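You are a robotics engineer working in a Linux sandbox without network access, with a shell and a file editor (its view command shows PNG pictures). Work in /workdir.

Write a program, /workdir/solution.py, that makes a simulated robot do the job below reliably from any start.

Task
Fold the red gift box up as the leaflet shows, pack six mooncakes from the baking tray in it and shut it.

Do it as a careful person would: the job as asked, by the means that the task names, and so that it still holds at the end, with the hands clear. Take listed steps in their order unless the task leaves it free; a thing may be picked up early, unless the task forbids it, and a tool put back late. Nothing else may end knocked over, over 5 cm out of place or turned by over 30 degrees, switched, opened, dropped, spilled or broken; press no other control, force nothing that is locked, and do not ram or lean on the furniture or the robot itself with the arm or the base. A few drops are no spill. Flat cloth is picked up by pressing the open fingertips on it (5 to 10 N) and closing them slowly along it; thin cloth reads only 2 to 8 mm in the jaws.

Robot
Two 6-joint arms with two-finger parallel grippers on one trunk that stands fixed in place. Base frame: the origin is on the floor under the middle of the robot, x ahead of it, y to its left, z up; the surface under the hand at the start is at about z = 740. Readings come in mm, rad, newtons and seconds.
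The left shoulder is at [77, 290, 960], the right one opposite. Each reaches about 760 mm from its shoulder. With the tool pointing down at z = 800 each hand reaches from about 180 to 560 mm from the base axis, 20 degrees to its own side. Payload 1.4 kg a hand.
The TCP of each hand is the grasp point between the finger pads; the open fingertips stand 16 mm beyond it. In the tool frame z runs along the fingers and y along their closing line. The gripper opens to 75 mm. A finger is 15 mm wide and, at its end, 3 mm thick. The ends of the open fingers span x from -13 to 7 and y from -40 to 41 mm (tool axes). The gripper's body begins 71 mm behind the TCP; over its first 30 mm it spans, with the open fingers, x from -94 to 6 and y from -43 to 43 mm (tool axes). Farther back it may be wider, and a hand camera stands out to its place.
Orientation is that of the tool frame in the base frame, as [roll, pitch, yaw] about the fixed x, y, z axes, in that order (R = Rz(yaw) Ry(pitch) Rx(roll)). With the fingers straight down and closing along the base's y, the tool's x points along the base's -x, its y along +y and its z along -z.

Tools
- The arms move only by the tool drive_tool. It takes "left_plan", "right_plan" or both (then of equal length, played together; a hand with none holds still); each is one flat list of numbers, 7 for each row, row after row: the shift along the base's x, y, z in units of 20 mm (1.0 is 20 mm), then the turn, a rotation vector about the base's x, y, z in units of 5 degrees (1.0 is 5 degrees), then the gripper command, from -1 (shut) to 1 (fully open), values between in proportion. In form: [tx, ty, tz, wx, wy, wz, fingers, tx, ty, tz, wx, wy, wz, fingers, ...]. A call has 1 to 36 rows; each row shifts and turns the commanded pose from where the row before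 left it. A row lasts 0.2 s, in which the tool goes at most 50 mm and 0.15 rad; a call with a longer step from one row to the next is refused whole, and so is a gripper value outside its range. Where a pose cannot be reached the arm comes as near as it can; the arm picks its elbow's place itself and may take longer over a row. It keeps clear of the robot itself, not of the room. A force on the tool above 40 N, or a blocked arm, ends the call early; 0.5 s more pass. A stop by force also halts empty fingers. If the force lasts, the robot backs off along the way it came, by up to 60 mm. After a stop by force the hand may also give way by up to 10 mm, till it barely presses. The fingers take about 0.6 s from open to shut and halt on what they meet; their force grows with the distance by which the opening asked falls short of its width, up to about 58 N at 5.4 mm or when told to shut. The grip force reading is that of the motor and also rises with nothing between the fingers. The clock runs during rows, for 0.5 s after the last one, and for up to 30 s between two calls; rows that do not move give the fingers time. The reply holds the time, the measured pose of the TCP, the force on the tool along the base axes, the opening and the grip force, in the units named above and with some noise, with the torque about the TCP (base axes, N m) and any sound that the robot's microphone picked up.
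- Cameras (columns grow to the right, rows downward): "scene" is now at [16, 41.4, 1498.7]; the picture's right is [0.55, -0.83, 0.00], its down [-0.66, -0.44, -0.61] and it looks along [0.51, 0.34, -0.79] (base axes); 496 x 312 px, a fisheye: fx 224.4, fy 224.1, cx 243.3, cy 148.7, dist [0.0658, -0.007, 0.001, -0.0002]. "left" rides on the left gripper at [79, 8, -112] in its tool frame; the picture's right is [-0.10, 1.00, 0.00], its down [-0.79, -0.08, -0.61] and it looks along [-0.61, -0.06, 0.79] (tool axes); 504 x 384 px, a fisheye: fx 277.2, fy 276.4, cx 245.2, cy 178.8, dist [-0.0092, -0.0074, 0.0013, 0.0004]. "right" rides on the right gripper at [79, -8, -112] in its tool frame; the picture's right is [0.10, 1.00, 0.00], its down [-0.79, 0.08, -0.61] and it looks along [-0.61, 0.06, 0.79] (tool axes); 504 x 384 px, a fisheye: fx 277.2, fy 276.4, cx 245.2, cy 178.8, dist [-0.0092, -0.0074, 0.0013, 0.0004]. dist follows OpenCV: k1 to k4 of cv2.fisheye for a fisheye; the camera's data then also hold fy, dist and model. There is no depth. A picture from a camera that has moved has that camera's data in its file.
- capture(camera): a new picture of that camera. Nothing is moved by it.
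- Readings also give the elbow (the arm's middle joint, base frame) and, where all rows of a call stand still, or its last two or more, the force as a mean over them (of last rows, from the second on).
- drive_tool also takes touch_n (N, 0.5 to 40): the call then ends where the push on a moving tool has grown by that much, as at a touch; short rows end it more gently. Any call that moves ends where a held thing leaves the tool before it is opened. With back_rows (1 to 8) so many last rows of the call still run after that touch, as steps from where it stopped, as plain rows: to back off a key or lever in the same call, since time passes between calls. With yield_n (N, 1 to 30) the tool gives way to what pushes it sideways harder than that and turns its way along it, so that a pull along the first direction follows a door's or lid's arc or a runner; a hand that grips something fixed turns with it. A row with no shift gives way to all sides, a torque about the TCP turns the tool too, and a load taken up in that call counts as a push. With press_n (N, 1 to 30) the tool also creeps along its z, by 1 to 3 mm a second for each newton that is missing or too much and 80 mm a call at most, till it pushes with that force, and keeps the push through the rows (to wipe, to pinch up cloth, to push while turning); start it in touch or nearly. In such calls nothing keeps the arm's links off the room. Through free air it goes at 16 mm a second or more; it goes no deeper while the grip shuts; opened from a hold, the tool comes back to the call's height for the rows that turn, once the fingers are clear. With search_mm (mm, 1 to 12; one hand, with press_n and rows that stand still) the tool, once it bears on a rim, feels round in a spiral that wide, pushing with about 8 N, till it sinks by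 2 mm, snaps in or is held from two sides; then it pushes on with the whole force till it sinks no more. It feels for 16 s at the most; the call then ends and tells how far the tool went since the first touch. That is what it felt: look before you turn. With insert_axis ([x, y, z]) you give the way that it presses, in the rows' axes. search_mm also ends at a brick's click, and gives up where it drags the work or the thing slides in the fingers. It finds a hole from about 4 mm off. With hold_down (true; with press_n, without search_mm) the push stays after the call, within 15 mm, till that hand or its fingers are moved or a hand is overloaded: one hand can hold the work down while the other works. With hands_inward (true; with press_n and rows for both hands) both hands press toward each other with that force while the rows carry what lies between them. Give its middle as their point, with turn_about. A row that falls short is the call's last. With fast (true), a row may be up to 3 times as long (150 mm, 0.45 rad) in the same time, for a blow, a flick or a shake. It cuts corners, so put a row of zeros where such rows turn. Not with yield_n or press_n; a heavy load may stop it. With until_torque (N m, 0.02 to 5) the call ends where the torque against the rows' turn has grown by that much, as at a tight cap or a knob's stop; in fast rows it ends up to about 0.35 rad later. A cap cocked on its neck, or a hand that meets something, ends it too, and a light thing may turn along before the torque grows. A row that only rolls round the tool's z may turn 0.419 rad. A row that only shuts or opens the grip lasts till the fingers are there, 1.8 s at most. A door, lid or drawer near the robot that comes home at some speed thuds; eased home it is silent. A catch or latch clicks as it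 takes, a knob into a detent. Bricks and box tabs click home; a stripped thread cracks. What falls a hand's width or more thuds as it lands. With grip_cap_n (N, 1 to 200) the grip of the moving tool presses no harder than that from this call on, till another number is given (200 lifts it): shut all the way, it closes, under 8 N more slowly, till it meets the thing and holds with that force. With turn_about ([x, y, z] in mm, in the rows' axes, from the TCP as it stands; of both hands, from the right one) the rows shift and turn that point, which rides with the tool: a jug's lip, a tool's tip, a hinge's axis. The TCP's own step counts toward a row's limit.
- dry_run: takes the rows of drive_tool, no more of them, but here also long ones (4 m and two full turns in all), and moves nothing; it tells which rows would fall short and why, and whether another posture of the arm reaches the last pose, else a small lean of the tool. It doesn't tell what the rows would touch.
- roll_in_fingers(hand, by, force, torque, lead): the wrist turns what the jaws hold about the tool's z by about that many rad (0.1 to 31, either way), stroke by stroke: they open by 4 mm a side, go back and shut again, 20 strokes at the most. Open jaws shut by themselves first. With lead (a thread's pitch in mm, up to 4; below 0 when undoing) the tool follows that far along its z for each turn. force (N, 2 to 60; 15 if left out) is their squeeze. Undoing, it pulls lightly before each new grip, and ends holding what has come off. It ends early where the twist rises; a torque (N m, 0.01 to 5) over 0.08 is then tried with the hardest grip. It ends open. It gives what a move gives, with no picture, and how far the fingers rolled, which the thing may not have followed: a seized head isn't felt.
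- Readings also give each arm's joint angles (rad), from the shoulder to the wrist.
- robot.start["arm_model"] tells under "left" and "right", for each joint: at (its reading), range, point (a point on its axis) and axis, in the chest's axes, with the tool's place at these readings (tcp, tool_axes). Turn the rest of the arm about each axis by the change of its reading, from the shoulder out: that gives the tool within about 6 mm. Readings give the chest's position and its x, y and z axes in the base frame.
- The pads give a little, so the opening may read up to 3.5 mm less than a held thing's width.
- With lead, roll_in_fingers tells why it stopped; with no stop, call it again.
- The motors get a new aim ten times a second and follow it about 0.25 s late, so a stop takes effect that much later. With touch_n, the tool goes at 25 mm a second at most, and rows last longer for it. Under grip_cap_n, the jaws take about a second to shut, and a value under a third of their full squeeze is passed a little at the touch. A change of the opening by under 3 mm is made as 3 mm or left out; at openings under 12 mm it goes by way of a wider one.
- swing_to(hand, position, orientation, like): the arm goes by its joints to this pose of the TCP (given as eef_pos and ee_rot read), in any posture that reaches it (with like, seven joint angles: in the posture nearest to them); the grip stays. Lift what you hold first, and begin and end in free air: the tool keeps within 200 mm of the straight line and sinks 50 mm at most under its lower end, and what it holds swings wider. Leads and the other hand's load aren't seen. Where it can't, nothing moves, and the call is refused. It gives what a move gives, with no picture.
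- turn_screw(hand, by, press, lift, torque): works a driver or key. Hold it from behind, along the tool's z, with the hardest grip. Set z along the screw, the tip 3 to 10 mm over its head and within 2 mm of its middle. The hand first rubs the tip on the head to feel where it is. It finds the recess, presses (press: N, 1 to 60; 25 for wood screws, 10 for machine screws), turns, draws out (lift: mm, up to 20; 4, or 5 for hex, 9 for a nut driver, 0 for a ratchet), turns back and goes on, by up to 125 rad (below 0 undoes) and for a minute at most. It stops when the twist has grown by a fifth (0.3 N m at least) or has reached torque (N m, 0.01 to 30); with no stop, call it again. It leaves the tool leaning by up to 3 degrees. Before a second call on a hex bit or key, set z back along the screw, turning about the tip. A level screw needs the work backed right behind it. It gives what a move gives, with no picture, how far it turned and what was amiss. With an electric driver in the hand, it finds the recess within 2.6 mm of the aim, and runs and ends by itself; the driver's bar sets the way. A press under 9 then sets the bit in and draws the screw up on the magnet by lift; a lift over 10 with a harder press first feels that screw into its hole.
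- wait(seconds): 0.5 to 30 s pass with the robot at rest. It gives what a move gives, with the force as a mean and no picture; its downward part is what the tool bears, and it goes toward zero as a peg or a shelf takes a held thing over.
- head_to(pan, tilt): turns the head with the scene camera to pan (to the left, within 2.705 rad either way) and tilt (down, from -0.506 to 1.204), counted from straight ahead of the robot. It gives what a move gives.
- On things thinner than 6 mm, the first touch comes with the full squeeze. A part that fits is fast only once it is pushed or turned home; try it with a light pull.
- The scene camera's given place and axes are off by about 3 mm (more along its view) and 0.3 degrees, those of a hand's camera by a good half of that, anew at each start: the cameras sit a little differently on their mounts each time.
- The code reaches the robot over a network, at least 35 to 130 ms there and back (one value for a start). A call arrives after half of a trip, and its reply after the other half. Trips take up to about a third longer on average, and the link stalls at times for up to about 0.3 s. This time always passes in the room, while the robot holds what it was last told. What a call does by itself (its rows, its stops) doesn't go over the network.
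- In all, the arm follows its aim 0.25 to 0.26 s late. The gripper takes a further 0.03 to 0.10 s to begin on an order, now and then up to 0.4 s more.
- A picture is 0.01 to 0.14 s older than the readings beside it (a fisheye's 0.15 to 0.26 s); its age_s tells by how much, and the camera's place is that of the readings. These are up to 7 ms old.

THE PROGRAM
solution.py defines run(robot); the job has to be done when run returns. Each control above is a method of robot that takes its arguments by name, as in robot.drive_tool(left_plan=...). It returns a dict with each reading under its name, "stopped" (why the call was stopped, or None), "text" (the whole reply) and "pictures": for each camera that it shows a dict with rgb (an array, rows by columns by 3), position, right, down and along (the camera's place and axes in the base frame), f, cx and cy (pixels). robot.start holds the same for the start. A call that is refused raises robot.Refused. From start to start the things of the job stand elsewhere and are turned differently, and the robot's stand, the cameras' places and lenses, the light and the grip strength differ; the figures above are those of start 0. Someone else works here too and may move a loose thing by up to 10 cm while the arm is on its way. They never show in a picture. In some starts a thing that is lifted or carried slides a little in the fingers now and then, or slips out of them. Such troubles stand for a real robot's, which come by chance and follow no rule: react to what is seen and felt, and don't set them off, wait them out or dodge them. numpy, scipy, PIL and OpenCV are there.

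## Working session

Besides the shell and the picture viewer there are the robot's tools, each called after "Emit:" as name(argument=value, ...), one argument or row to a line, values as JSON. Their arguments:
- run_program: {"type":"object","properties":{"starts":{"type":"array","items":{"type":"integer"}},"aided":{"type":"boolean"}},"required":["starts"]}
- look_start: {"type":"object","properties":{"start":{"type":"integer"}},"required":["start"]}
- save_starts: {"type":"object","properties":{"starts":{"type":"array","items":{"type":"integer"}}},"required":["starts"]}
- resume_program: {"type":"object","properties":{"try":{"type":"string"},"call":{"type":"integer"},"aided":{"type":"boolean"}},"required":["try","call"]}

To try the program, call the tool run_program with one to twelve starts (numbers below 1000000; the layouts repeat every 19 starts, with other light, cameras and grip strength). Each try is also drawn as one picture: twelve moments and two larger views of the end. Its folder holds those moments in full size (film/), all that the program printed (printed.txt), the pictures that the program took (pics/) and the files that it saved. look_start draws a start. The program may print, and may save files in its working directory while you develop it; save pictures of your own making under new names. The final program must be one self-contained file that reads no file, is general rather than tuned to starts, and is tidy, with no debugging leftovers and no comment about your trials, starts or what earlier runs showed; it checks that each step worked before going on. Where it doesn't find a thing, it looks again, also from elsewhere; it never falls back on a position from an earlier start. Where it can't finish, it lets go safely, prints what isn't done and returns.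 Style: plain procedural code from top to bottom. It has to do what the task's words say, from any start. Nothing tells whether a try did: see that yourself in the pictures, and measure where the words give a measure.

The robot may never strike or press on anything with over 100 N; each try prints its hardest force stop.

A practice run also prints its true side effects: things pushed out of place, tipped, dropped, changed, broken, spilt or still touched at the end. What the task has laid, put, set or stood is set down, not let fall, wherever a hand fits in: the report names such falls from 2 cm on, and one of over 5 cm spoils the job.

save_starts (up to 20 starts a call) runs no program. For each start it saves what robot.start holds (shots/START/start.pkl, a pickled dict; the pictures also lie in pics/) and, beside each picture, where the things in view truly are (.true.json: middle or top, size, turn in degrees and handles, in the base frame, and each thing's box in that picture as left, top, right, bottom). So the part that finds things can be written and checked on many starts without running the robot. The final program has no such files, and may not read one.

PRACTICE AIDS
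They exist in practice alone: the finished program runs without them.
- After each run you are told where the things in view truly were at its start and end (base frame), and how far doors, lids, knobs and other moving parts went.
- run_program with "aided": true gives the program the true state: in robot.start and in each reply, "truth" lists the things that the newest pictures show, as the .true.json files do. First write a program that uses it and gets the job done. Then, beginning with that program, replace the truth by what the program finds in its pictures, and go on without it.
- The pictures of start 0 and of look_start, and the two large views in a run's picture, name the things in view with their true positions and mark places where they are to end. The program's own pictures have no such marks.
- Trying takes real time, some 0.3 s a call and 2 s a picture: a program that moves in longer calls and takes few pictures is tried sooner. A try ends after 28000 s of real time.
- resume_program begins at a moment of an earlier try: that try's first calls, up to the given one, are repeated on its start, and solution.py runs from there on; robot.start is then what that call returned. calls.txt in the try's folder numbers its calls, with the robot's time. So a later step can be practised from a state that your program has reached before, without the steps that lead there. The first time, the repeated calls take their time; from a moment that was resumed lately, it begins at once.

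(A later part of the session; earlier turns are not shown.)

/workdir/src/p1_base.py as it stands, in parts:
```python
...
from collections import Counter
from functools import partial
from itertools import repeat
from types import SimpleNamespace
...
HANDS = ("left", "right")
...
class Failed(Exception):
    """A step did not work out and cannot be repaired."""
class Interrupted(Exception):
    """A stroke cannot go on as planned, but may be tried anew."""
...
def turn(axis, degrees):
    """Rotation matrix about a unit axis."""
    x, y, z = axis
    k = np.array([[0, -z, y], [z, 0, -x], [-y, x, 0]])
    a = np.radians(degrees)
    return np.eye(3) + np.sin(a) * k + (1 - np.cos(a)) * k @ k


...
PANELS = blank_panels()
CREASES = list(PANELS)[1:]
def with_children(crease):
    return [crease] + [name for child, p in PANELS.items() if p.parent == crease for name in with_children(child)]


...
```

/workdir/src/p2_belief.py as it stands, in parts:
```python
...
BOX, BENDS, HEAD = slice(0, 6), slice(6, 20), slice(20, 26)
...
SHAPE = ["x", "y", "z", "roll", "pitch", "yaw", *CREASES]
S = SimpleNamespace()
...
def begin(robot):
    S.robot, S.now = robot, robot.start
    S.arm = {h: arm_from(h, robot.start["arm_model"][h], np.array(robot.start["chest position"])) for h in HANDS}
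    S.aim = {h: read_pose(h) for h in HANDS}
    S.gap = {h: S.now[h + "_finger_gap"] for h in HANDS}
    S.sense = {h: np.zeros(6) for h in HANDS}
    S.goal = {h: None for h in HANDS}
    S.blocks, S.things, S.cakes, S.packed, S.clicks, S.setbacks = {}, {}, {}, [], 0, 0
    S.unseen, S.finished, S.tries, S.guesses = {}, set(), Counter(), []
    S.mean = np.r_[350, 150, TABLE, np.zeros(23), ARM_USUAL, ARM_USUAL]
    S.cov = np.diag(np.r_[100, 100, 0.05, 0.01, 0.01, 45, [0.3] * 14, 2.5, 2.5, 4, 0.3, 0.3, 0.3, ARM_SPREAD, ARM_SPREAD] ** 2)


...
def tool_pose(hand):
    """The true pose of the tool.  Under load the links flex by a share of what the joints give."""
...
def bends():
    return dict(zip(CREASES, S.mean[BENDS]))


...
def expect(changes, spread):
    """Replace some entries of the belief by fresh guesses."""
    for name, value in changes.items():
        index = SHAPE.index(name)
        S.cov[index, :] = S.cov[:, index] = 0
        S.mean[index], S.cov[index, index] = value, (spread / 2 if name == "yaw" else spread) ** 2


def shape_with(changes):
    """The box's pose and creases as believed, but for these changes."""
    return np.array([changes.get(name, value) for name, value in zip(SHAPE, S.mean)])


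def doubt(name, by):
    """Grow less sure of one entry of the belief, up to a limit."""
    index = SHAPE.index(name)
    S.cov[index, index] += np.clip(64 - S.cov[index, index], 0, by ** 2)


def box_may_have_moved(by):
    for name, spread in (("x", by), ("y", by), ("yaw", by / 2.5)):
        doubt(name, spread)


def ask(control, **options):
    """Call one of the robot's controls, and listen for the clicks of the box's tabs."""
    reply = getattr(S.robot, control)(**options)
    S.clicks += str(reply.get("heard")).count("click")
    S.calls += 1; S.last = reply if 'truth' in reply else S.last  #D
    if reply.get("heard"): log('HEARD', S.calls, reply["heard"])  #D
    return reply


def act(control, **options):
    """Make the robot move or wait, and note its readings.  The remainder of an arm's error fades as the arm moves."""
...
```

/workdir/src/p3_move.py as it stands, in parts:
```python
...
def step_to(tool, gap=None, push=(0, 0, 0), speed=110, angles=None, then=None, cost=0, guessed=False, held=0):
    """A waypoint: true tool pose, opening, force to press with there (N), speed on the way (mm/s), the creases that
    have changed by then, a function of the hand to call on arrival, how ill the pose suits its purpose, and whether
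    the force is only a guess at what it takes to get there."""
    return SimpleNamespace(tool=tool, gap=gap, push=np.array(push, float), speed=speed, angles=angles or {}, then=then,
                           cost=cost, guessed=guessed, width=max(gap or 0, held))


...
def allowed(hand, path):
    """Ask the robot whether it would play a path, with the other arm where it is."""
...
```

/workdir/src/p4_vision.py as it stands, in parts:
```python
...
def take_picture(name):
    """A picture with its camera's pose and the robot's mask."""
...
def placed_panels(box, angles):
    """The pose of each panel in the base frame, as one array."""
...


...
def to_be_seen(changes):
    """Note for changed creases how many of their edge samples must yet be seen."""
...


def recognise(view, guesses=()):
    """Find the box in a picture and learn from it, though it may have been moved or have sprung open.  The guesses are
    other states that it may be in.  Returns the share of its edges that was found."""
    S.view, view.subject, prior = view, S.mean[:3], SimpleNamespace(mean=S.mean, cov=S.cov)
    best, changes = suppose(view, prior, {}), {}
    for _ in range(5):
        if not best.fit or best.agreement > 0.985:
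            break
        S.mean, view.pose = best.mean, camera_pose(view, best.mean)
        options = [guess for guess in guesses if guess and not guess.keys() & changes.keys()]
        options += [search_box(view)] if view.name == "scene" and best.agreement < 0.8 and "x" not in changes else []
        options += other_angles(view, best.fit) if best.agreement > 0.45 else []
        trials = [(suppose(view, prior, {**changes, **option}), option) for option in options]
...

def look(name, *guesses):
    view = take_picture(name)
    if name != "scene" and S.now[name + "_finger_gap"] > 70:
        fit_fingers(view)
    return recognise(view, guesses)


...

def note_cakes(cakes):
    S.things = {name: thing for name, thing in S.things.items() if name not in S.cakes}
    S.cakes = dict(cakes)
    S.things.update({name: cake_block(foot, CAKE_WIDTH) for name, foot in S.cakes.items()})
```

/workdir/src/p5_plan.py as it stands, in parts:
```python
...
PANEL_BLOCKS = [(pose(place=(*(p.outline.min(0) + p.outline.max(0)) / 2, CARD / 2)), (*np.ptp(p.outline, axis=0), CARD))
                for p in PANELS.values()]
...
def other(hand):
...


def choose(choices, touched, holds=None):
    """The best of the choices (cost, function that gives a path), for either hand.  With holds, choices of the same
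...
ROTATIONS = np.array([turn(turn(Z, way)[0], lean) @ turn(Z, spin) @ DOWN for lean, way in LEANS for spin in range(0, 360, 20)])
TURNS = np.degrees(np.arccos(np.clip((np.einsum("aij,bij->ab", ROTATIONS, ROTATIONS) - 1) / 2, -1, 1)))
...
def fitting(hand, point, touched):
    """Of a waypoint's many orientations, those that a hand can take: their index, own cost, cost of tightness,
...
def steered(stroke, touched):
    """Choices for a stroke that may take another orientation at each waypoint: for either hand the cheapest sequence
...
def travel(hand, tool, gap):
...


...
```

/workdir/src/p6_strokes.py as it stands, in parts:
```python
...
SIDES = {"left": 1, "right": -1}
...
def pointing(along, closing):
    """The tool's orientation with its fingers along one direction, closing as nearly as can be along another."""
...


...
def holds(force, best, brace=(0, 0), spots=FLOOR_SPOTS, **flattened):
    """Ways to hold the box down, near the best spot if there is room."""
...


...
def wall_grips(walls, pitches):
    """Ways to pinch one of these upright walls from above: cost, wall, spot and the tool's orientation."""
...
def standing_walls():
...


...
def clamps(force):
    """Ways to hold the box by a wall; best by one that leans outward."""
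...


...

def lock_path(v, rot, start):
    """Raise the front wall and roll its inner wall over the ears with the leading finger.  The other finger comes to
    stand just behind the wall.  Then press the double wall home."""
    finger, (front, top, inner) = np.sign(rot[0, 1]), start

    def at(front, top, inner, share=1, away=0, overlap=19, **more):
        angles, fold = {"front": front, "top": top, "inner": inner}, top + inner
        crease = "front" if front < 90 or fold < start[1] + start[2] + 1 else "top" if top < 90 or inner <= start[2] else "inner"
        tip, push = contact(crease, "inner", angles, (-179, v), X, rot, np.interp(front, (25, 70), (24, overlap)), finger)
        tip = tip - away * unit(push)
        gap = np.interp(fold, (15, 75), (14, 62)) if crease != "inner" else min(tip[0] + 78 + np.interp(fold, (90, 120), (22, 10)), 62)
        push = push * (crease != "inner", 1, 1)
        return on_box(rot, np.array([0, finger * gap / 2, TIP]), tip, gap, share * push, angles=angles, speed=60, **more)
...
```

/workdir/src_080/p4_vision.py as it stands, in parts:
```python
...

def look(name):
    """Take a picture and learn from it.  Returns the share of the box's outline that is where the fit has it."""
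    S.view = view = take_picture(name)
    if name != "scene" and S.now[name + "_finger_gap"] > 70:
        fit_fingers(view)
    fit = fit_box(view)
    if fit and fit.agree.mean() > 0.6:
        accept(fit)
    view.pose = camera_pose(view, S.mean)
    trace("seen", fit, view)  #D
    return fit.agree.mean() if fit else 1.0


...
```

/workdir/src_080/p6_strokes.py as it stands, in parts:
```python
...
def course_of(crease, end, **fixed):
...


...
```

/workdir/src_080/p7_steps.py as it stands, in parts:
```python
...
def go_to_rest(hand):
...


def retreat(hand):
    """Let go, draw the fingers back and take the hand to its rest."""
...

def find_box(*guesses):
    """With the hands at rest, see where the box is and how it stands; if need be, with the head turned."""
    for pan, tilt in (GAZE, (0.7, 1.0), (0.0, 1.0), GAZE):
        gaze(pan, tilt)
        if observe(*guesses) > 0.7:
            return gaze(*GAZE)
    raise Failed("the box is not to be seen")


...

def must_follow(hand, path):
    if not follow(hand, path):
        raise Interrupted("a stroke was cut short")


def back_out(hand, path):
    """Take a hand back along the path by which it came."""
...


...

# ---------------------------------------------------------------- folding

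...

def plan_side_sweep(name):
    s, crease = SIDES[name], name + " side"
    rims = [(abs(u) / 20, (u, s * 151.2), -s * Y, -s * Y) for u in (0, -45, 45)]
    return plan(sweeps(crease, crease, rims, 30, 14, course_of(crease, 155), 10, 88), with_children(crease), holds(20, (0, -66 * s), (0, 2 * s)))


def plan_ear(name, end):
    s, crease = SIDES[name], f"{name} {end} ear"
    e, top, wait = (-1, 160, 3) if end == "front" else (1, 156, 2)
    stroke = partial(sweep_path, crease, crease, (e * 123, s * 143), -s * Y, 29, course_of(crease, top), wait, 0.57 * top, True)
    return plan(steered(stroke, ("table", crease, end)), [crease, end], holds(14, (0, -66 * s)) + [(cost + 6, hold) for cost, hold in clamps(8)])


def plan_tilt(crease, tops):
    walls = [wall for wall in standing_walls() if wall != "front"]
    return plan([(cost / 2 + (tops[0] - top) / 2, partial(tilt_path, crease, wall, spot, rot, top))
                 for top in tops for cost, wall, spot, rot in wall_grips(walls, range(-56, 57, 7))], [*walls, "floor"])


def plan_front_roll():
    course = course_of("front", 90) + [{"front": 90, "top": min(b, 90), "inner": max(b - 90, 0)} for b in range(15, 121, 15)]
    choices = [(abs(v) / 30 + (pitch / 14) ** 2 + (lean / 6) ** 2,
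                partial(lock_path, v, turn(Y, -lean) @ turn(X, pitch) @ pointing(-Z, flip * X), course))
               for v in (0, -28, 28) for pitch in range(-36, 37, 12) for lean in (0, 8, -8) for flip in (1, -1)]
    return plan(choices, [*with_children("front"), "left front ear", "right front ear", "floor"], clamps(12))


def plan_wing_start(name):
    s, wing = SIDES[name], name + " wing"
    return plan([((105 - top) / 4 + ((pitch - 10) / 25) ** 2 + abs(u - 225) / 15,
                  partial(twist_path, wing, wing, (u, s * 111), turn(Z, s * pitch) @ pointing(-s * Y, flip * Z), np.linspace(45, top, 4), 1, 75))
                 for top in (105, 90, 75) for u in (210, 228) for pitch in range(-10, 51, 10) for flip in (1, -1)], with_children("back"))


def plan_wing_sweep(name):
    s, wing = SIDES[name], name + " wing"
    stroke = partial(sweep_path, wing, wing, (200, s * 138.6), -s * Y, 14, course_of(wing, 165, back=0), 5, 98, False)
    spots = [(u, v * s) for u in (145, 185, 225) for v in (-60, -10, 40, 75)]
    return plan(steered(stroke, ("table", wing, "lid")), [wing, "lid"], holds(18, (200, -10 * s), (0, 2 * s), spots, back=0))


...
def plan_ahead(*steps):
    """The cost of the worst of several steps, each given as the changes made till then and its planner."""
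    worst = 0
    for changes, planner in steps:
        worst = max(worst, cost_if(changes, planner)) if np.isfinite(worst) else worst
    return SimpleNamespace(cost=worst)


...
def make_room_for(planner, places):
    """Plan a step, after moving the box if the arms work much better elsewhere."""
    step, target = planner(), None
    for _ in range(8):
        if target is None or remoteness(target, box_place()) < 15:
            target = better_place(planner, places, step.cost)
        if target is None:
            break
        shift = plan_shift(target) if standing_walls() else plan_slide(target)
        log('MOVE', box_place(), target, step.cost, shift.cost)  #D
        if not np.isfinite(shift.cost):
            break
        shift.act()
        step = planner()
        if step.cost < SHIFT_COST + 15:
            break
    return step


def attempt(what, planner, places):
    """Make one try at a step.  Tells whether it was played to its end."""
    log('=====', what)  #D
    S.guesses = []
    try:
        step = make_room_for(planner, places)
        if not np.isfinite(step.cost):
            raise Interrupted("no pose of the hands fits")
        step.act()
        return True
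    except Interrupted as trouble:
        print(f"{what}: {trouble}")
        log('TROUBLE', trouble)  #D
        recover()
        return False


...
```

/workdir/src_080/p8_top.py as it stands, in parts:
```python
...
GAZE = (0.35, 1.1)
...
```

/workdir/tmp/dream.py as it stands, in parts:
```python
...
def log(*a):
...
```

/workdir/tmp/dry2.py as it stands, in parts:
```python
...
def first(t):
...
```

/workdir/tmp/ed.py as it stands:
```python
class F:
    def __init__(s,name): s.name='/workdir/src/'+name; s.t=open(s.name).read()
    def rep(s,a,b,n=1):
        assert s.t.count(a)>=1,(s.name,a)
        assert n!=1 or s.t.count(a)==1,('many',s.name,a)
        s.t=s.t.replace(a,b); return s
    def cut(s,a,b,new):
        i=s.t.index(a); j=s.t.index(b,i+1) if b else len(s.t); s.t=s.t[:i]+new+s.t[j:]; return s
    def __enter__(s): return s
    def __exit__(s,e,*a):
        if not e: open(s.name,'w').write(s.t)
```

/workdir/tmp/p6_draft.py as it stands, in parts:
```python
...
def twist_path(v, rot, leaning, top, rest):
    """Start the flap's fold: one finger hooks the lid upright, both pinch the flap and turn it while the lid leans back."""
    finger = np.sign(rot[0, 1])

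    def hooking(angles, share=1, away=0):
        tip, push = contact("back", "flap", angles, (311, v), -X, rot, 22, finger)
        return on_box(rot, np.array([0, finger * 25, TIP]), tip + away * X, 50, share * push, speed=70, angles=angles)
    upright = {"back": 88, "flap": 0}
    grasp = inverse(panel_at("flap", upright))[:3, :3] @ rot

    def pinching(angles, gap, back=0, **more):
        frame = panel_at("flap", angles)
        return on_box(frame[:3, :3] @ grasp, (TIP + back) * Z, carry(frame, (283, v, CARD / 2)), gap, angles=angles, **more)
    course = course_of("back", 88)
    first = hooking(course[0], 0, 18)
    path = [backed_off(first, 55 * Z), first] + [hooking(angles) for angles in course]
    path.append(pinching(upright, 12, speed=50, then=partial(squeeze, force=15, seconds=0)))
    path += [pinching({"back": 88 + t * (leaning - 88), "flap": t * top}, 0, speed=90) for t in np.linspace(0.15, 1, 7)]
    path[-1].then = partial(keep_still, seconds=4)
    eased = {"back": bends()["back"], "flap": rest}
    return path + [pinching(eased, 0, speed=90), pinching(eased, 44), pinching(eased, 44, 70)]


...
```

```bash
cd /workdir/src; cat p8_top.py dev.py build.sh
```

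```text
# ---------------------------------------------------------------- packing

def plan_cake(name, slot):
    choices, touched = [], ("table", name, "tray", "floor")
    for lean in range(-32, 49, 8):
        rots = np.array([turn(Z, yaw) @ turn(Y, -lean) @ DOWN for yaw in range(0, 360, 10)])
        for hand in HANDS:
            ends = [fitting(hand, over_cake(rots, foot, gap), touched) for foot, gap in ((S.cakes[name], 66), (carry(box_pose(), (*slot, CARD)), 55))]
            firsts, seconds = (index[np.argsort(tight + np.abs(q[:, 4] - 45) / 20)[:3]] for index, _, tight, _, q in ends)
            choices += [((lean / 16) ** 2, partial(cake_path, name, slot, rots[a], rots[b])) for a in firsts for b in seconds]
    cost, hand, stroke, _ = choose(choices, touched)
    return SimpleNamespace(cost=cost, act=partial(pack_cake, hand, stroke, name, slot))


def plan_packing(cakes=None, budget=None):
    """The first step of a way to fill the slots in their order, with the farthest cakes first.  A cake that no hand
    can carry to a slot in one go is set down in the box's middle on its way."""
    known, packed, budget = S.cakes, S.packed, budget or [40]
    cakes, box = known if cakes is None else cakes, box_pose()
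    spots = {name: carry(inverse(box), foot)[:2] for name, foot in cakes.items()}
    astray = [name for name in cakes if in_box(cakes[name])]

    def free(slot, name):
        return all(np.linalg.norm(np.subtract(slot, spot)) > 50 for spot in packed + [spots[each] for each in spots if each != name])
    moves = [(name, slot) for slot in SLOTS for name in astray or sorted(cakes, key=lambda name: -np.linalg.norm(spots[name])) if free(slot, name)]
    moves = [move for move in moves if astray or move[1] == moves[0][1]]
    moves += [(name, WAYSIDE) for name, _ in moves if not astray and free(WAYSIDE, name)]
    best = SimpleNamespace(cost=np.inf if moves else 0)
    for name, slot in moves:
        if best.cost < 100 or budget[0] <= 0:
            break
        budget[0] -= 1
        note_cakes(cakes)
        step = plan_cake(name, slot)
        if np.isfinite(step.cost):
            left = {each: carry(box, (*slot, CARD)) if each == name else foot for each, foot in cakes.items() if each != name or slot == WAYSIDE}
            S.packed = packed + [slot] * (slot != WAYSIDE)
            step.cost = max(step.cost + 5 * (slot == WAYSIDE), min(plan_packing(left, budget).cost, 100 * len(left)))
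            S.packed, best = packed, min(best, step, key=lambda each: each.cost)
    note_cakes(known)
    return best


def loose_cakes(view):
    """The cakes in a picture that are not in their slots."""
    box = inverse(box_pose())
    return [foot for foot in find_cakes(view) if all(np.linalg.norm(carry(box, foot)[:2] - spot) > 25 for spot in S.packed)]


def pack_cake(hand, stroke, name, slot):
    approach(hand, stroke)
    seen = min(loose_cakes(S.view), key=lambda foot: np.linalg.norm(foot - S.cakes[name]), default=np.inf)
    if np.linalg.norm(seen - S.cakes[name]) > 12:
        raise Interrupted("the cake has moved")
    S.cakes[name], planned = seen, box_place()
    path = stroke()
    must_follow(hand, path[:-5])
    box_may_have_moved(2)
    if look(hand) < 0.8:
        observe()
    if np.linalg.norm((box_place() - planned) * (1, 1, 2)) > 12:
        path[2].gap, path[2].then = None, release_cake
        for point in path[:2]:
            point.then = None
        must_follow(hand, path[-7::-1])
        raise Interrupted("the box has moved")
    must_follow(hand, stroke()[-5:])
    S.packed += [slot] * (slot != WAYSIDE)
    note_cakes({**{each: foot for each, foot in S.cakes.items() if each != name}, **({name: carry(box_pose(), (*slot, CARD))} if slot == WAYSIDE else {})})
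    go_to_rest(hand)


def inspect(hand, target, away, unlike=None):
    """Look at a point with a hand's camera, from a pose that suits the arm and differs from an earlier one."""
    tools = np.tile(np.eye(4), (len(ROTATIONS), 1, 1))
    tools[:, :3, :3], tools[:, :3, 3] = ROTATIONS, target - ROTATIONS @ (-0.45 * away, 0, away)
    index, own, tight, _, q = fitting(hand, step_to(tools, 75), ())
    if not len(index):
        return None
    pick = index[np.argmin(own + 4 * tight + np.abs(q[:, 5]) / 10 + (0 if unlike is None else np.abs(TURNS[unlike, index] - 55) / 3))]
    travel(hand, tools[pick], 75)
    if look(hand) < 0.8:
        observe()
    return pick


# ---------------------------------------------------------------- shutting

LID_TOUCHED = ("table", "flap", "lid", "top", "inner", "front")


def plan_shutting():
    """One hand swings the lid up, and then props the back wall, while the other tucks the flap in."""
    start = [bends()[name] for name in ("back", "lid", "flap")]
    tucks = [(((lean - 28) / 6) ** 2 + (pitch / 20) ** 2, partial(tuck_path, 0, turn(Y, -lean) @ turn(X, pitch) @ pointing(-Z, flip * X), start))
             for lean in (16, 22, 28) for pitch in range(-40, 41, 10) for flip in (1, -1)]
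    ends = {partial(lambda tuck: tuck()[5:], tuck): (cost, tuck) for cost, tuck in tucks if any(review(h, tuck(), LID_TOUCHED) for h in HANDS)}
    cost, hand, end, prop = choose([(cost, end) for end, (cost, _) in ends.items()], LID_TOUCHED, props(0, start[2]))
    waiting = hand and review(hand, ends[end][1]()[:3], LID_TOUCHED)
    if not waiting:
        return SimpleNamespace(cost=np.inf)
    best = (np.inf, None)
    for more, swing in steered(partial(swing_path, 60 * S.arm[other(hand)].side, start), LID_TOUCHED):
        work, last = (review(other(hand), part, LID_TOUCHED) for part in (swing(), swing()[-4:]))
        if work:
            best = min(best, (more + work.penalty + crowding(last.spheres, [s[-1:] for s in waiting.spheres]), swing), key=lambda b: b[0])
    return SimpleNamespace(cost=(cost + best[0]) / 2, act=partial(shut_lid, hand, best[1], ends[end][1], prop))


def shut_lid(hand, swing, tuck, prop):
    helper = other(hand)
    S.guesses = [{"back": back, "lid": lid, "flap": flap} for back, lid, flap in ((40, 5, 55), (50, 20, 60), (50, 35, 75), (70, 45, 75))]
    path = approach(helper, swing)[:-2]
    must_follow(helper, path)
    expect(path[-1].angles, 5)
    box_may_have_moved(3)
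    path = approach(hand, tuck)[:3]
    must_follow(hand, path)
    go(helper, step_to(shifted(S.goal[helper].tool, 50 * Z)))
    expect(path[-1].angles, 5)
    go_to_rest(helper)
    must_follow(hand, tuck()[3:6])
    expect(tuck()[5].angles, 5)
    box_may_have_moved(3)
    propping = approach(helper, prop)
    must_follow(helper, propping)
    must_follow(hand, tuck()[6:])
    expect(tuck()[-1].angles, 5)
    back_out(helper, propping)
    go_to_rest(hand)
    go_to_rest(helper)
    box_may_have_moved(4)
    find_box(*S.guesses)


# ---------------------------------------------------------------- the job

GAZE = (0.35, 1.1)

# Places of the box (x, y, yaw) at which the arms are at ease with each part of the job.
FOR_SIDES = [(390, 150, 10), (390, 190, 35)]
FOR_FRONT_EARS = [(400, 130, 5), (405, 180, 35)]
FOR_BACK_EARS = [(370, 130, 5), (380, 180, 35)]
FOR_FRONT = [(405, 170, 35), (450, 130, 10)]
FOR_WINGS = {"left": [(345, 120, 0), (360, 190, 20)], "right": [(345, 120, 0), (300, 200, 0), (290, 270, 0)]}
FOR_BACK = [(375, 160, 30), (360, 120, 0)]
FOR_LID = [(385, 150, 38)]


def survey():
    """Find the blank, the leaflet and the cakes, and learn how the hands' readings are off."""
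    S.gaze = None
    move({hand: [step_to(RESTS[hand], 75, speed=200)] for hand in HANDS})
    gaze(*GAZE)
    expect(search_box(take_picture("scene")), 12)
    find_box()
    views = [S.view]
    look("left")
    foot = find_leaflet(views + [S.view])
    if foot is None:
        gaze(0.9, 0.9)
        foot = find_leaflet(views + [S.view, take_picture("scene")])
        gaze(*GAZE)
    if foot is not None:
        note_leaflet(foot)
    find_loose_cakes(views[0])
    note_tray(list(S.cakes.values()))
    note_table()
    for hand in HANDS:
        first = inspect(hand, box_pose()[:3, 3], 110)
        inspect(hand, box_pose()[:3, 3], 75, first)
        go_to_rest(hand)
    find_box()


def find_loose_cakes(view):
    """Find the cakes that are yet to be packed; look from elsewhere while some are missing."""
    cakes = loose_cakes(view)
    for pan, tilt in ((-0.1, 1.0), (0.5, 0.8), GAZE):
        if len(cakes) + len(S.packed) < 6:
            gaze(pan, tilt)
            cakes += [foot for foot in loose_cakes(take_picture("scene")) if all(np.linalg.norm(foot - known) > 35 for known in cakes)]
    gaze(*GAZE)
    if not cakes:
        raise Failed("no mooncake is to be seen")
    note_cakes({f"cake {i}": foot for i, foot in enumerate(cakes)})


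def bent(crease, angle):
    return lambda: bends()[crease] > angle


def fold_sides():
    lifted = {"left side": 12, "right side": 12}
    make_room_for(partial(plan_ahead, ({}, partial(plan_side_lift, "left")), ({"left side": 12}, partial(plan_side_lift, "right")),
                          *((lifted, partial(plan_side_sweep, name)) for name in SIDES)), FOR_SIDES)
    for name in SIDES:
        for _ in until(f"lifting the {name} side", bent(name + " side", 6)):
            attempt(f"lifting the {name} side", partial(plan_side_lift, name), FOR_SIDES)
    for name in SIDES:
        for tries in until(f"folding the {name} side up", bent(name + " side", 70)):
            if tries and bends()[name + " side"] < 20:
                attempt(f"lifting the {name} side", partial(plan_side_lift, name), FOR_SIDES)
            attempt(f"folding the {name} side", partial(plan_side_sweep, name), FOR_SIDES)


def fold_ears():
    for end, places in (("back", FOR_BACK_EARS), ("front", FOR_FRONT_EARS)):
        for name in SIDES:
            for _ in until(f"folding the {name} {end} ear in", bent(f"{name} {end} ear", 70)):
                attempt(f"folding the {name} {end} ear", partial(plan_ear, name, end), places)


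def fold_front():
    for _ in until("locking the front wall", lambda: "front" in standing_walls()):
        if bends()["front"] < 15:
            attempt("starting the front wall", partial(plan_tilt, "front", (68, 60)), FOR_FRONT)
        if bends()["front"] > 12:
            attempt("rolling the front wall", plan_front_roll, FOR_FRONT)


def fold_lid():
    for _ in until("starting the back wall", bent("back", 5)):
        attempt("starting the back wall", partial(plan_tilt, "back", (66, 58, 50, 42)), FOR_BACK)
    for name in ("left", "right"):
        wing = name + " wing"
        for _ in until(f"folding the {wing}", bent(wing, 90)):
            if bends()[wing] < 25:
                attempt(f"starting the {wing}", partial(plan_wing_start, name), FOR_WINGS[name])
            if bends()[wing] > 20:
                attempt(f"folding the {wing}", partial(plan_wing_sweep, name), FOR_WINGS[name])
    for _ in until("folding the back wall up", bent("back", 26)):
        attempt("folding the back wall", plan_back, FOR_BACK)
    for _ in until("folding the flap", bent("flap", 35)):
        attempt("folding the flap", plan_flap, FOR_LID)


def pack():
    make_room_for(partial(plan_ahead, ({}, plan_shutting), ({}, plan_packing)), FOR_LID)
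    for count in range(1, 7):
        for _ in until(f"packing mooncake {count}", lambda: len(S.packed) >= count, 6):
            find_box()
            find_loose_cakes(S.view)
            attempt("packing a mooncake", plan_packing, FOR_LID)


def shut():
    for _ in until("shutting the lid", lambda: bends()["lid"] > 80 and bends()["back"] > 80, 4):
        attempt("shutting the lid", plan_shutting, FOR_LID)


STAGES = [survey, fold_sides, fold_ears, fold_front, fold_lid, pack, shut]


def run(robot):
    begin(robot)
    try:
        for stage in STAGES:
            stage()
        print("The box is folded, packed with six mooncakes and shut.")
    except (Failed, Interrupted, robot.Refused) as trouble:
        print("Not done:", trouble)

# ---------------------------------------------------------------- development only
import pickle, os, time, traceback
np.set_printoptions(precision=1, suppress=True, linewidth=220)
LOG = open('log.txt', 'w')
TRUE_NAMES = {'front wall': 'front', 'wall top': 'top', 'inner wall': 'inner', 'back wall': 'back', 'lid': 'lid', 'left lid wing': 'left wing', 'right lid wing': 'right wing'}
def log(*a):
    print(*a, file=LOG, flush=True)
def truth(reply=None):
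    out = {}
    for t in (reply or S.last).get('truth', []):
        n = t['name']
        if n == 'red gift box': out['box'] = (*t['centre'], t['yaw'] + 90, t['tilt'])
        elif n.startswith('red gift box ') and 'now' in t:
            n = n[13:]; n = TRUE_NAMES.get(n, n)
            out[n if n in CREASES else 'flap'] = t['now']
    return out
def short(n): return ''.join(w[0] for w in n.split()) if ' ' in n else n
def tstr(t=None):
    t = t or truth()
    return ' '.join(f"{short(k)}={np.round(v).astype(int)}" for k, v in t.items() if k == 'box' or abs(v - (S.seen.get(k, 0))) >= 1.5 or (S.goal['left'] and k in S.goal['left'].angles) or (S.goal['right'] and k in S.goal['right'].angles))
S.calls = 0; S.seen = {}; S.stepwise = 0; S.marks = 0; S.last = {}
def notes(a): return [l[:120] for l in a['text'].split('\n') if not l.startswith(('time', 'left_', 'right_', 'chest', 'head pan', 'left joints', 'right joints')) and l.strip()]
def trace(kind, a, b):
    if kind == 'drive':
        S.calls += 1; S.last = a; B = inverse(box_pose())
        for h in b:
            tip = carry(B @ tool_pose(h), TIP * Z); g = S.goal[h]
            e = tip - carry(B @ g.tool, TIP * Z) if g else 0
            log(f"#{S.calls} t={a['time']:.0f} {h[0]} tip", tip, 'e', e, [round(v) for k, v in g.angles.items() if k in CREASES] if g else '', 'F', B[:3, :3] @ a[h + '_contact_force'], 'gap', a[h + '_finger_gap'], a[h + '_grip_force'], a['stopped'] or '', '|', tstr(), notes(a) or '')
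    elif kind == 'picture':
        S.calls += 1; S.last = a; b.call = S.calls; b.truth = truth(a); b.cakes = [t['centre'] for t in a.get('truth', []) if t['name'] == 'mooncake']
        pickle.dump(({k: v for k, v in vars(b).items() if k not in ('smooth', 'red', 'warm', 'rgb', 'hidden')}, np.packbits(b.hidden), S.mean, S.cov.astype(np.float32), cv2.imencode('.png', b.rgb)[1]), open(f'w{S.calls:03d}_{b.name}.pkl', 'wb'))
    elif kind == 'seen':
        fit, view = a, b; t = view.truth
        im = cv2.resize(view.rgb[:, :, ::-1], None, fx=2, fy=2, interpolation=cv2.INTER_CUBIC)
        cs, _ = cv2.findContours(view.hidden.astype(np.uint8), cv2.RETR_LIST, cv2.CHAIN_APPROX_NONE)
        cv2.drawContours(im, [c * 2 for c in cs], -1, (200, 100, 0), 1)
        if fit is not None:
            for p, ok in zip(fit.pixels, fit.agree): cv2.circle(im, tuple(np.round(2 * p + .5).astype(int)), 1, (0, 255, 0) if ok else (255, 0, 255), -1)
            off = ' '.join(f'{short(k)}={v:.0f}/{t[k]:.0f}' for k, v in bends().items() if k in t and abs(v - t[k]) > 4)
            log(f"#{view.call} look {view.name} n={len(fit.agree)} ok={fit.agree.mean():.2f} chi={fit.surprise:.0f} mis={misfit(view, S.mean):.0f} box", box_place(), 'err', box_place() - np.array(t['box'])[[0, 1, 3]] if 'box' in t else '', 'OFF ' + off if off else '', '|', tstr(t).partition(']')[2] if t else '')
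            if view.name == 'scene': S.seen.update(t)
        cv2.putText(im, f'#{view.call}', (5, 25), 0, .8, (0, 255, 255), 2)
        cv2.imwrite(f'v{view.call:03d}_{view.name}.jpg', im)
def checkpoint(what):
    S.marks += 1
    pickle.dump({k: v for k, v in vars(S).items() if k not in ('robot', 'view', 'blocks', 'goal')}, open(f'state_{S.calls}.pkl', 'wb'))
    log('DONE', what, 'call', S.calls, 't', round(S.now['time']), '|', ' '.join(f'{short(k)}={v:.0f}' for k, v in S.seen.items() if k != 'box' and abs(v) > 2))
def load_state(robot, path):
    S.evidence = dict.fromkeys(SHAPE, 0); vars(S).update(pickle.load(open(path, 'rb'))); S.robot = robot; S.blocks = {}; S.goal = {h: None for h in HANDS}
def show(best):
    c,h,st,ho=best
    if h is None: return 'NONE'
    d=lambda r: f"z{np.round(r[:,2],1)}x{np.round(r[:,0],1)}"
    rot=box_pose()[:3,:3].T@st()[2].tool[:3,:3]
    rim=[tuple(map(int,a)) for a in st.args if isinstance(a,tuple) and len(a)==2 and not isinstance(a[0],str)]
    return f"{c:4.0f} {st.func.__name__[:-5]} {h[0]} {rim[0] if rim else ''} {d(rot)}" + (f" hold {ho.args[:1+(ho.func is clamp_path)]} {d(ho.args[1+(ho.func is clamp_path)])}" if ho else '')
_carry_out = carry_out
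def carry_out(hand, stroke, hold, touched):
    log('PLAN', show((0, hand, stroke, hold))); _carry_out(hand, stroke, hold, touched)
def peek(cam='scene'):
    S.last = S.robot.capture(camera=cam); S.calls += 1; log('peek', tstr())
def run(robot):
    try:
        import json
        resume = {tuple(k): v for k, v in json.load(open('/workdir/tmp/resume.json'))} if robot.start['time'] > 0 else {}
        key = (round(robot.start['time'], 1),)
        if robot.start['time'] > 0:
            path, first, last, S.stepwise = resume[key]; keep = S.stepwise; load_state(robot, path); S.stepwise = keep
        else:
            begin(robot); first, last = 0, LAST_STAGE
        for stage in STAGES[first:last + 1]:
            stage(); checkpoint('STAGE ' + stage.__name__)
        log('FINISHED')
    except Exception: log(traceback.format_exc()[-700:]); log('FAILED')
LAST_STAGE = 6
#!/bin/bash
cd /workdir/src; cat p1_base.py p2_belief.py p3_move.py p4_vision.py $( ls p[5-8]_*.py 2>/dev/null ) dev.py "$@" > ../solution.py; python3 -m py_compile ../solution.py
```

```bash
cd /workdir/src; cat > /workdir/tmp/e30.py <<'EOF'
import sys; sys.path.insert(0,'/workdir/tmp')
from ed import F
with F('p2_belief.py') as f:
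    f.rep('''    reply = getattr(S.robot, control)(**options)
''','''    try:
        reply = getattr(S.robot, control)(**options)
    except S.robot.Refused as refusal:
        raise Interrupted(f"the robot refuses: {refusal}")
''')
    f.rep("S.unseen, S.finished, S.tries, S.guesses = {}, set(), Counter(), []","S.unseen, S.finished, S.tries, S.guesses, S.gaze = {}, set(), Counter(), [], None")
with F('p4_vision.py') as f:
    f.rep('''def recognise(view, guesses=()):
    """Find the box in a picture and learn from it, though it may have been moved or have sprung open.  The guesses are
    other states that it may be in.  Returns the share of its edges that was found."""
    S.view, view.subject, prior = view, S.mean[:3], SimpleNamespace(mean=S.mean, cov=S.cov)
''','''FRONT_SPRUNG = [{"front": 52, "top": top, "inner": inner} for top, inner in ((0, 0), (50, 5), (50, 55))]


def recognise(view):
    """Find the box in a picture and learn from it, though it may have been moved, have sprung open or be in another of
    the guessed states.  Returns the share of its edges that was found."""
    S.view, view.subject, prior = view, S.mean[:3], SimpleNamespace(mean=S.mean, cov=S.cov)
    guesses = S.guesses + FRONT_SPRUNG * int(bends()["front"] > 18 and S.clicks < 2)
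''')
    f.rep('''def look(name, *guesses):''','''def look(name):''')
    f.rep('''    return recognise(view, guesses)
''','''    return recognise(view)
''')
    f.rep('''def note_cakes(cakes):
    S.things = {name: thing for name, thing in S.things.items() if name not in S.cakes}
''','''def note_cakes(cakes):
    """Keep the cakes that are not packed, given by name and foot, among the things on the table."""
    S.things = {name: thing for name, thing in S.things.items() if name not in S.cakes}
''')
with F('p6_strokes.py') as f:
    f.rep("def lock_path(v, rot, start):","def lock_path(v, rot):")
    f.rep('''    finger, (front, top, inner) = np.sign(rot[0, 1]), start
''','''    finger = np.sign(rot[0, 1])
    front, top, inner = start = [max(bends()[name], 0) for name in ("front", "top", "inner")]
''')
with F('p7_steps.py') as f:
    f.cut("def find_box(*guesses):","def must_follow(hand, path):",'''GAZE = (0.35, 1.1)


def gaze(pan, tilt):
    if S.gaze != (pan, tilt):
        act("head_to", pan=pan, tilt=tilt)
        S.gaze = pan, tilt


def find_box():
    """With the hands at rest, see where the box is and how it stands; if need be, with the head turned."""
    for pan, tilt in (GAZE, (0.7, 1.0), (0.0, 1.0), GAZE):
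        gaze(pan, tilt)
        if look("scene") > 0.7:
            return gaze(*GAZE)
    raise Failed("the box is not to be seen")


def glance(hand):
    """Look with a hand's camera and, if that leaves doubt, with the head's.  Returns the hand's picture."""
    agreement, view = look(hand), S.view
    if agreement < 0.8:
        look("scene")
    return view


def inspect(hand, target, away, unlike=None):
    """Look at a point with a hand's camera, from a pose that suits the arm and differs from an earlier one."""
    tools = np.tile(np.eye(4), (len(ROTATIONS), 1, 1))
    tools[:, :3, :3], tools[:, :3, 3] = ROTATIONS, target - ROTATIONS @ (-0.45 * away, 0, away)
    index, own, tight, _, q = fitting(hand, step_to(tools, 75), ())
    if not len(index):
        return None
    pick = index[np.argmin(own + 4 * tight + np.abs(q[:, 5]) / 10 + (0 if unlike is None else np.abs(TURNS[unlike, index] - 55) / 3))]
    travel(hand, tools[pick], 75)
    glance(hand)
    return pick


def confirm():
    """Look closely at panels that have moved and were not seen since."""
    for hand in HANDS:
        if S.unseen:
            log('UNSEEN', S.unseen)  #D
            index = list(PANELS).index(min(S.unseen))
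            inspect(hand, (placed_panels(S.mean[BOX], S.mean[BENDS])[index] @ PANEL_BLOCKS[index][0])[:3, 3], 110)
            go_to_rest(hand)
    S.unseen = {}


def check_unchanged(shape):
    """Break off if the box's pose and creases are no longer those that a stroke was planned for."""
    change = S.mean[:len(SHAPE)] - shape
    if np.linalg.norm(change[[0, 1, 5]] * (1, 1, 2)) > 12:
        raise Interrupted("the box has moved")
    if np.abs(change[BENDS]).max() > 12:
        raise Interrupted("a panel has moved")


def approach(hand, stroke, looking=True):
    """Take a hand to the start of a stroke and look from there.  Returns the stroke's path as it is after the look."""
    planned = shape_with({})
    travel(hand, stroke()[0].tool, stroke()[0].gap)
    S.view = glance(hand) if looking else S.view
    check_unchanged(planned)
    if not allowed(hand, stroke()):
        raise Interrupted("the arm cannot follow")
    return stroke()


''')
    f.cut("def carry_out(hand, stroke, hold, touched):","# ---------------------------------------------------------------- folding",'''def shaken(changes, touched):
    """After a stroke, grow less sure of the box's place and of the creases, most of those that bore the stroke."""
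    bearing = [PANELS[name].parent for name in CREASES if name in changes]
    for name, angle in bends().items():
        doubt(name, 6 if name in bearing else 3 if name in touched or abs(angle) > 5 else 0)
    box_may_have_moved(4)
    to_be_seen(changes)


def carry_out(hand, stroke, hold, touched):
    """Make a stroke while the other hand holds the box, if it takes that; take the hands away and see what came of it."""
    before, held, changes = bends(), {}, {}
    try:
        if hold:
            holding = approach(other(hand), hold)
            held = holding[-1].angles
            must_follow(other(hand), holding)
            expect(held, 2)
            box_may_have_moved(3)
        path = approach(hand, stroke, "back" not in held)
        changes = {name: value for name, value in path[-1].angles.items() if name not in held}
        S.guesses = [changes]
        must_follow(hand, path)
        expect(changes, 8)
        S.guesses = [{name: before[name] for name in changes if name in CREASES}]
    finally:
        expect({name: before[name] for name in held}, 4)
        shaken(changes, touched)
    if hold:
        back_out(other(hand), holding)
    close_up = take_picture(hand)
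    go_to_rest(hand)
    go_to_rest(other(hand))
    find_box()
    note_loose_cakes(S.view)
    recognise(close_up)
    confirm()


def plan(choices, touched, hold_choices=None):
    """The cost of the best way to make a stroke, and a function that makes it."""
    cost, hand, stroke, hold = choose(choices, ("table", *touched), hold_choices)
    return SimpleNamespace(cost=cost, make=partial(carry_out, hand, stroke, hold, touched))


''')
    f.cut("def plan_side_sweep(name):","def plan_wing_start(name):",'''def plan_side_sweep(name):
    """A side that lies low is first raised with little overlap.  Its ears end up bent a little outward."""
    s, crease = SIDES[name], name + " side"
    pushes = [(14, 65, 29, 3, 0)] * int(bends()[crease] < 25) + [(15, 155, 88, 7, 10)]
    ears = {ear: -12 for ear in with_children(crease)[1:] if abs(bends()[ear]) < 20}
    choices = [(cost + abs(u) / 20, stroke) for u in (0, -45, 45)
               for cost, stroke in steered(partial(sweep_path, crease, (u, s * 151.2), -s * Y, pushes, False, ears), ("table", *with_children(crease)))]
    return plan(choices, with_children(crease), holds(20, (0, -66 * s), (0, 2 * s)))


def plan_ear(name, end):
    s, crease = SIDES[name], f"{name} {end} ear"
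    e, top, seconds = (-1, 160, 3) if end == "front" else (1, 156, 2)
    stroke = partial(sweep_path, crease, (e * 123, s * 143), -s * Y, [(29, top, 0.57 * top, 9, seconds)], True, {})
    return plan(steered(stroke, ("table", crease, end)), [crease, end], holds(14, (0, -66 * s)) + [(cost + 6, hold) for cost, hold in clamps(8)])


def plan_tilt(crease, tops):
    walls = [wall for wall in standing_walls() if wall != "front" and not S.packed]
    return plan([(cost / 2 + (tops[0] - top) / 2, partial(tilt_path, crease, wall, spot, rot, top))
                 for top in tops for cost, wall, spot, rot in wall_grips(walls, range(-56, 57, 7))], [*walls, "floor"])


def astride_front(path, places):
    """Ways to take a path with the fingers on both sides of the front wall, best at the first of these places."""
    return [(abs(v - places[0]) / 30 + (pitch / 14) ** 2 + (lean / 6) ** 2, partial(path, v, turn(Y, -lean) @ turn(X, pitch) @ pointing(-Z, flip * X)))
            for v in places for pitch in range(-36, 37, 12) for lean in (0, 8, -8) for flip in (1, -1)]


FRONT_TOUCHED = [*with_children("front"), "left front ear", "right front ear", "floor"]


def plan_front_roll():
    S.clicks = 0
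    return plan(astride_front(lock_path, (0, -28, 28)), FRONT_TOUCHED, clamps(12))


def plan_front_press():
    """Press on the locked wall over one tab, and the next time over the other."""
    return plan(astride_front(press_path, np.array([55, 40, 20]) * (-1) ** S.setbacks), FRONT_TOUCHED)


''')
    f.rep('''    stroke = partial(sweep_path, wing, wing, (200, s * 138.6), -s * Y, 14, course_of(wing, 165, back=0), 5, 98, False)
''','''    flat = {name: 0 for name in ("back", "lid") if name == "back" or bends()[name] > 6}
    stroke = partial(sweep_path, wing, (200, s * 138.6), -s * Y, [(14, 165, 98, 7, 5)], False, flat)
''')
    f.rep("(0, 2 * s), spots, back=0))","(0, 2 * s), spots, **flat))")
    f.rep("    return SimpleNamespace(cost=worst)\n","    return SimpleNamespace(cost=worst, make=find_box)\n")
    f.rep("        shift.act()\n","        shift.make()\n        S.guesses = []\n")
    f.cut("def attempt(what, planner, places):",None,'''def clear_hands():
    """Take both hands away, the upper one first."""
    for hand in 2 * sorted(HANDS, key=lambda hand: -tool_pose(hand)[2, 3]):
        with suppress(Interrupted):
            retreat(hand)


def attempt(what, planner, places):
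    """Make one try at a step.  If it is broken off, take the hands away and look afresh."""
    log('=====', what)  #D
    S.guesses = []
    try:
        step = make_room_for(planner, places)
        if not np.isfinite(step.cost):
            raise Interrupted("no pose of the hands fits")
        step.make()
    except Interrupted as trouble:
        print(f"Broken off while {what}: {trouble}.")
        log('TROUBLE', trouble)  #D
        clear_hands()
        box_may_have_moved(6)
        find_box()
        note_loose_cakes(S.view)
        with suppress(Interrupted):
            confirm()
''')
with F('p1_base.py') as f:
    f.rep("from functools import partial\n","from contextlib import suppress\nfrom functools import partial\n")
EOF
python3 /workdir/tmp/e30.py; sed -n '/^def edge_points/,/^def find_edges/p' p4_vision.py | tail -24; cat /workdir/tmp/dream.py /workdir/v.sh; git -C /workdir status 2>/dev/null | head -2; grep -n "def course_of" -A6 ../src_080/p6_strokes.py; grep -n "def sweep_path" -A24 ../src_080/p6_strokes.py | tail -12
```

```text
    pixels = project(view, point(EDGE_PLACE, z))
    clear, outline = np.linalg.norm(along - centre, axis=1) > 0.08, True
    for s, covered in ((-1.5, 1), (1.5, 0), (3.5, 0)):
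        outline &= at_pixels(card, 2 * (pixels + s * normal) + 0.5, outside=2) == covered
        clear &= at_pixels(view.hidden.view(np.uint8), pixels + s * normal, outside=1) == 0
    shown = line & in_sight(view, panels, middle)
    outline &= ~line & (cdist(pixels, pixels[shown]) > np.abs(half_width[shown]) + 5).all(1)
    good = clear & (shown | outline)
    return EDGE_PANEL[good], np.c_[EDGE_PLACE, z][good], pixels[good], normal[good], line[good]


def find_lines(view, pixels, normals, reach):
    """Along each normal, the nearest tan line within reach: offset, and whether found."""
    s = np.arange(-np.ceil(reach.max()) - 4, np.ceil(reach.max()) + 5)
    across = pixels[:, None] + s[None, :, None] * normals[:, None]
    strength = np.mean([at_pixels(view.lines, across + k * normals[:, None, ::-1] * (1, -1), 1) for k in (-2, 0, 2)], 0)
    score = np.where((strength > LINE) & (np.abs(s) <= reach[:, None]), np.sqrt(np.abs(strength)) / (1 + (s / reach[:, None]) ** 2), 0)
    best = np.clip(score.argmax(1), 4, len(s) - 5)
    window = strength[np.arange(len(best))[:, None], best[:, None] + np.arange(-4, 5)]
    weights = np.maximum(window - 0.5 * window.max(1, keepdims=True), 0) + 1e-6
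    return s[best] + weights @ np.arange(-4, 5) / weights.sum(1), score.max(1) > 0


def find_edges(view, pixels, normals, reach):
exec(open('/workdir/tmp/lay.py').read())
import time
OUT=[]
VERB=os.environ.get('V')
def log(*a):
    if a[0]=='=====': OUT.append('\n  '+''.join(w[0] for w in a[1].split() if w not in('the','a')) if VERB else ' '+''.join(w[0] for w in a[1].split() if w not in('the','a')))
    elif a[0]=='MOVE': OUT.append(f'[>{tuple(map(int,a[2]))}]')
    elif a[0]=='TROUBLE': OUT.append('!!'); raise Failed('x')
    elif VERB and a[0]=='   place': OUT.append(f' {tuple(map(int,a[1]))}:{a[2]}+{a[3]}')
REST_OF={'side':(12,85),'front':(26,90),'back':(8,33),'wing':(47,100),'flap':(49,49)}
def carry_out(hand,stroke,hold,touched):
    ch=dict(stroke()[-1].angles); kind=stroke.func.__name__
    if hold: [ch.pop(k,0) for k in hold()[-1].angles]
    if kind=='tilt_path' and 'back' in ch: ch['back']=8
    if kind=='twist_path' and 'back' in ch: ch['back']=33
    if kind in('drag_path','shove_path','shift_path'): OUT.append(kind[:3]+hand[0]+(str(tuple(int(v) for v in ch.values()))+f'c{cramped(ch):.0f}'))
    S.mean=S.mean.copy(); expect(ch,1)
def pack_cake(hand,stroke,name,slot):
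    OUT.append(f'{hand[0]}{np.degrees(np.arccos(-stroke()[0].tool[2,2])):.0f}'); S.packed += [slot] * (slot != WAYSIDE); note_cakes({**{each: foot for each, foot in S.cakes.items() if each != name}, **({name: carry(box_pose(), (*slot, CARD))} if slot == WAYSIDE else {})})
def shut_lid(*a): expect({'back':90,'lid':90},1)
def find_box(*a): pass
def find_loose_cakes(*a): pass
def checkpoint(*a): pass
_mr=make_room_for
def make_room_for(p,pl):
    s=_mr(p,pl); OUT.append(f':{s.cost:.0f}'); return s
S.view=None
for i in map(int,sys.argv[1:]):
    S.packed=[]; S.setbacks=0; layout(i); note_table(); OUT.clear(); t=time.time()
    try:
        for st in STAGES[1:]: st()
    except Failed: pass
    print(i,tuple(map(int,LAY[i][0])),''.join(OUT),f'{time.time()-t:.0f}s',flush=True)
#!/bin/bash
# v.sh dir [from-call] [to-call] [width]: full log between calls;  v.sh dir s : summary
f=/workdir/runs/$1/log.txt
if [ "$2" = s ]; then grep -E '^(DONE|TROUBLE|MOVE|FAILED|FINISHED|[A-Za-z]*Error|Failed|Interrupted)|look scene.*OFF' $f | sed -E 's/ +/ /g; s/\|.*(DONE|$)//; s/n=[0-9]+ //; s/chi=[0-9]+ //; s/([0-9])\.[0-9]{3,}/\1/g' | cut -c1-${3:-110}
else awk -v a=$2 -v b=$3 '{ if (match($0,/^#[0-9]+/)) n=substr($0,2,RLENGTH-1)+0; if (n>=a && n<=b) print }' $f | sed -E 's/\.[0-9]([] ])/\1/g; s/\. / /g; s/\.\]/]/g; s/ +/ /g; s/\[ /[/g; s/ \]/]/g' | sed "s/\['stops so far.*//" | cut -c1-${4:-170}; fi
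230:def course_of(crease, end, **fixed):
231-    start = bends()[crease]
232-    return [{**fixed, crease: angle} for angle in np.linspace(start, end, int(abs(end - start) / 16) + 2)]
233-
234-
235-def roll_path(creases, panel, rim, inward, rot, course):
236-    """Fold a panel over with the leading finger.  The other finger comes to stand just behind the panel it hangs on."""
203-        return on_box(rot, TIP * Z, tip, 0, share * push, angles=angles, cost=cost, **more)
204-    path = [at(course[0], 0, 12, up, speed=speed) for up, speed in ((80, 140), (45, 140), (10, 140), (0, 40))]
205-    path += [at(course[0], 0.5, speed=40)] + [at(angles, speed=70, guessed=True) for angles in course[1:] + course[-1:]]
206-    path[-1].then = partial(keep_still, seconds=hold)
207-    path += [at(angles, 0, speed=90) for angles in course[-2::-1] if angles[crease] > rest + 10]
208-    return path + [at({**course[-1], crease: rest}, 0, 12, up, speed=speed) for up, speed in ((0, 90), (35, 140), (70, 140))]
209-
210-
211-def keep_still(hand, seconds):
212-    if seconds:
213-        take_reply(S.robot.wait(seconds=seconds))
214-        S.calls += 1; S.last = S.now; log('wait', tstr())  #D
```

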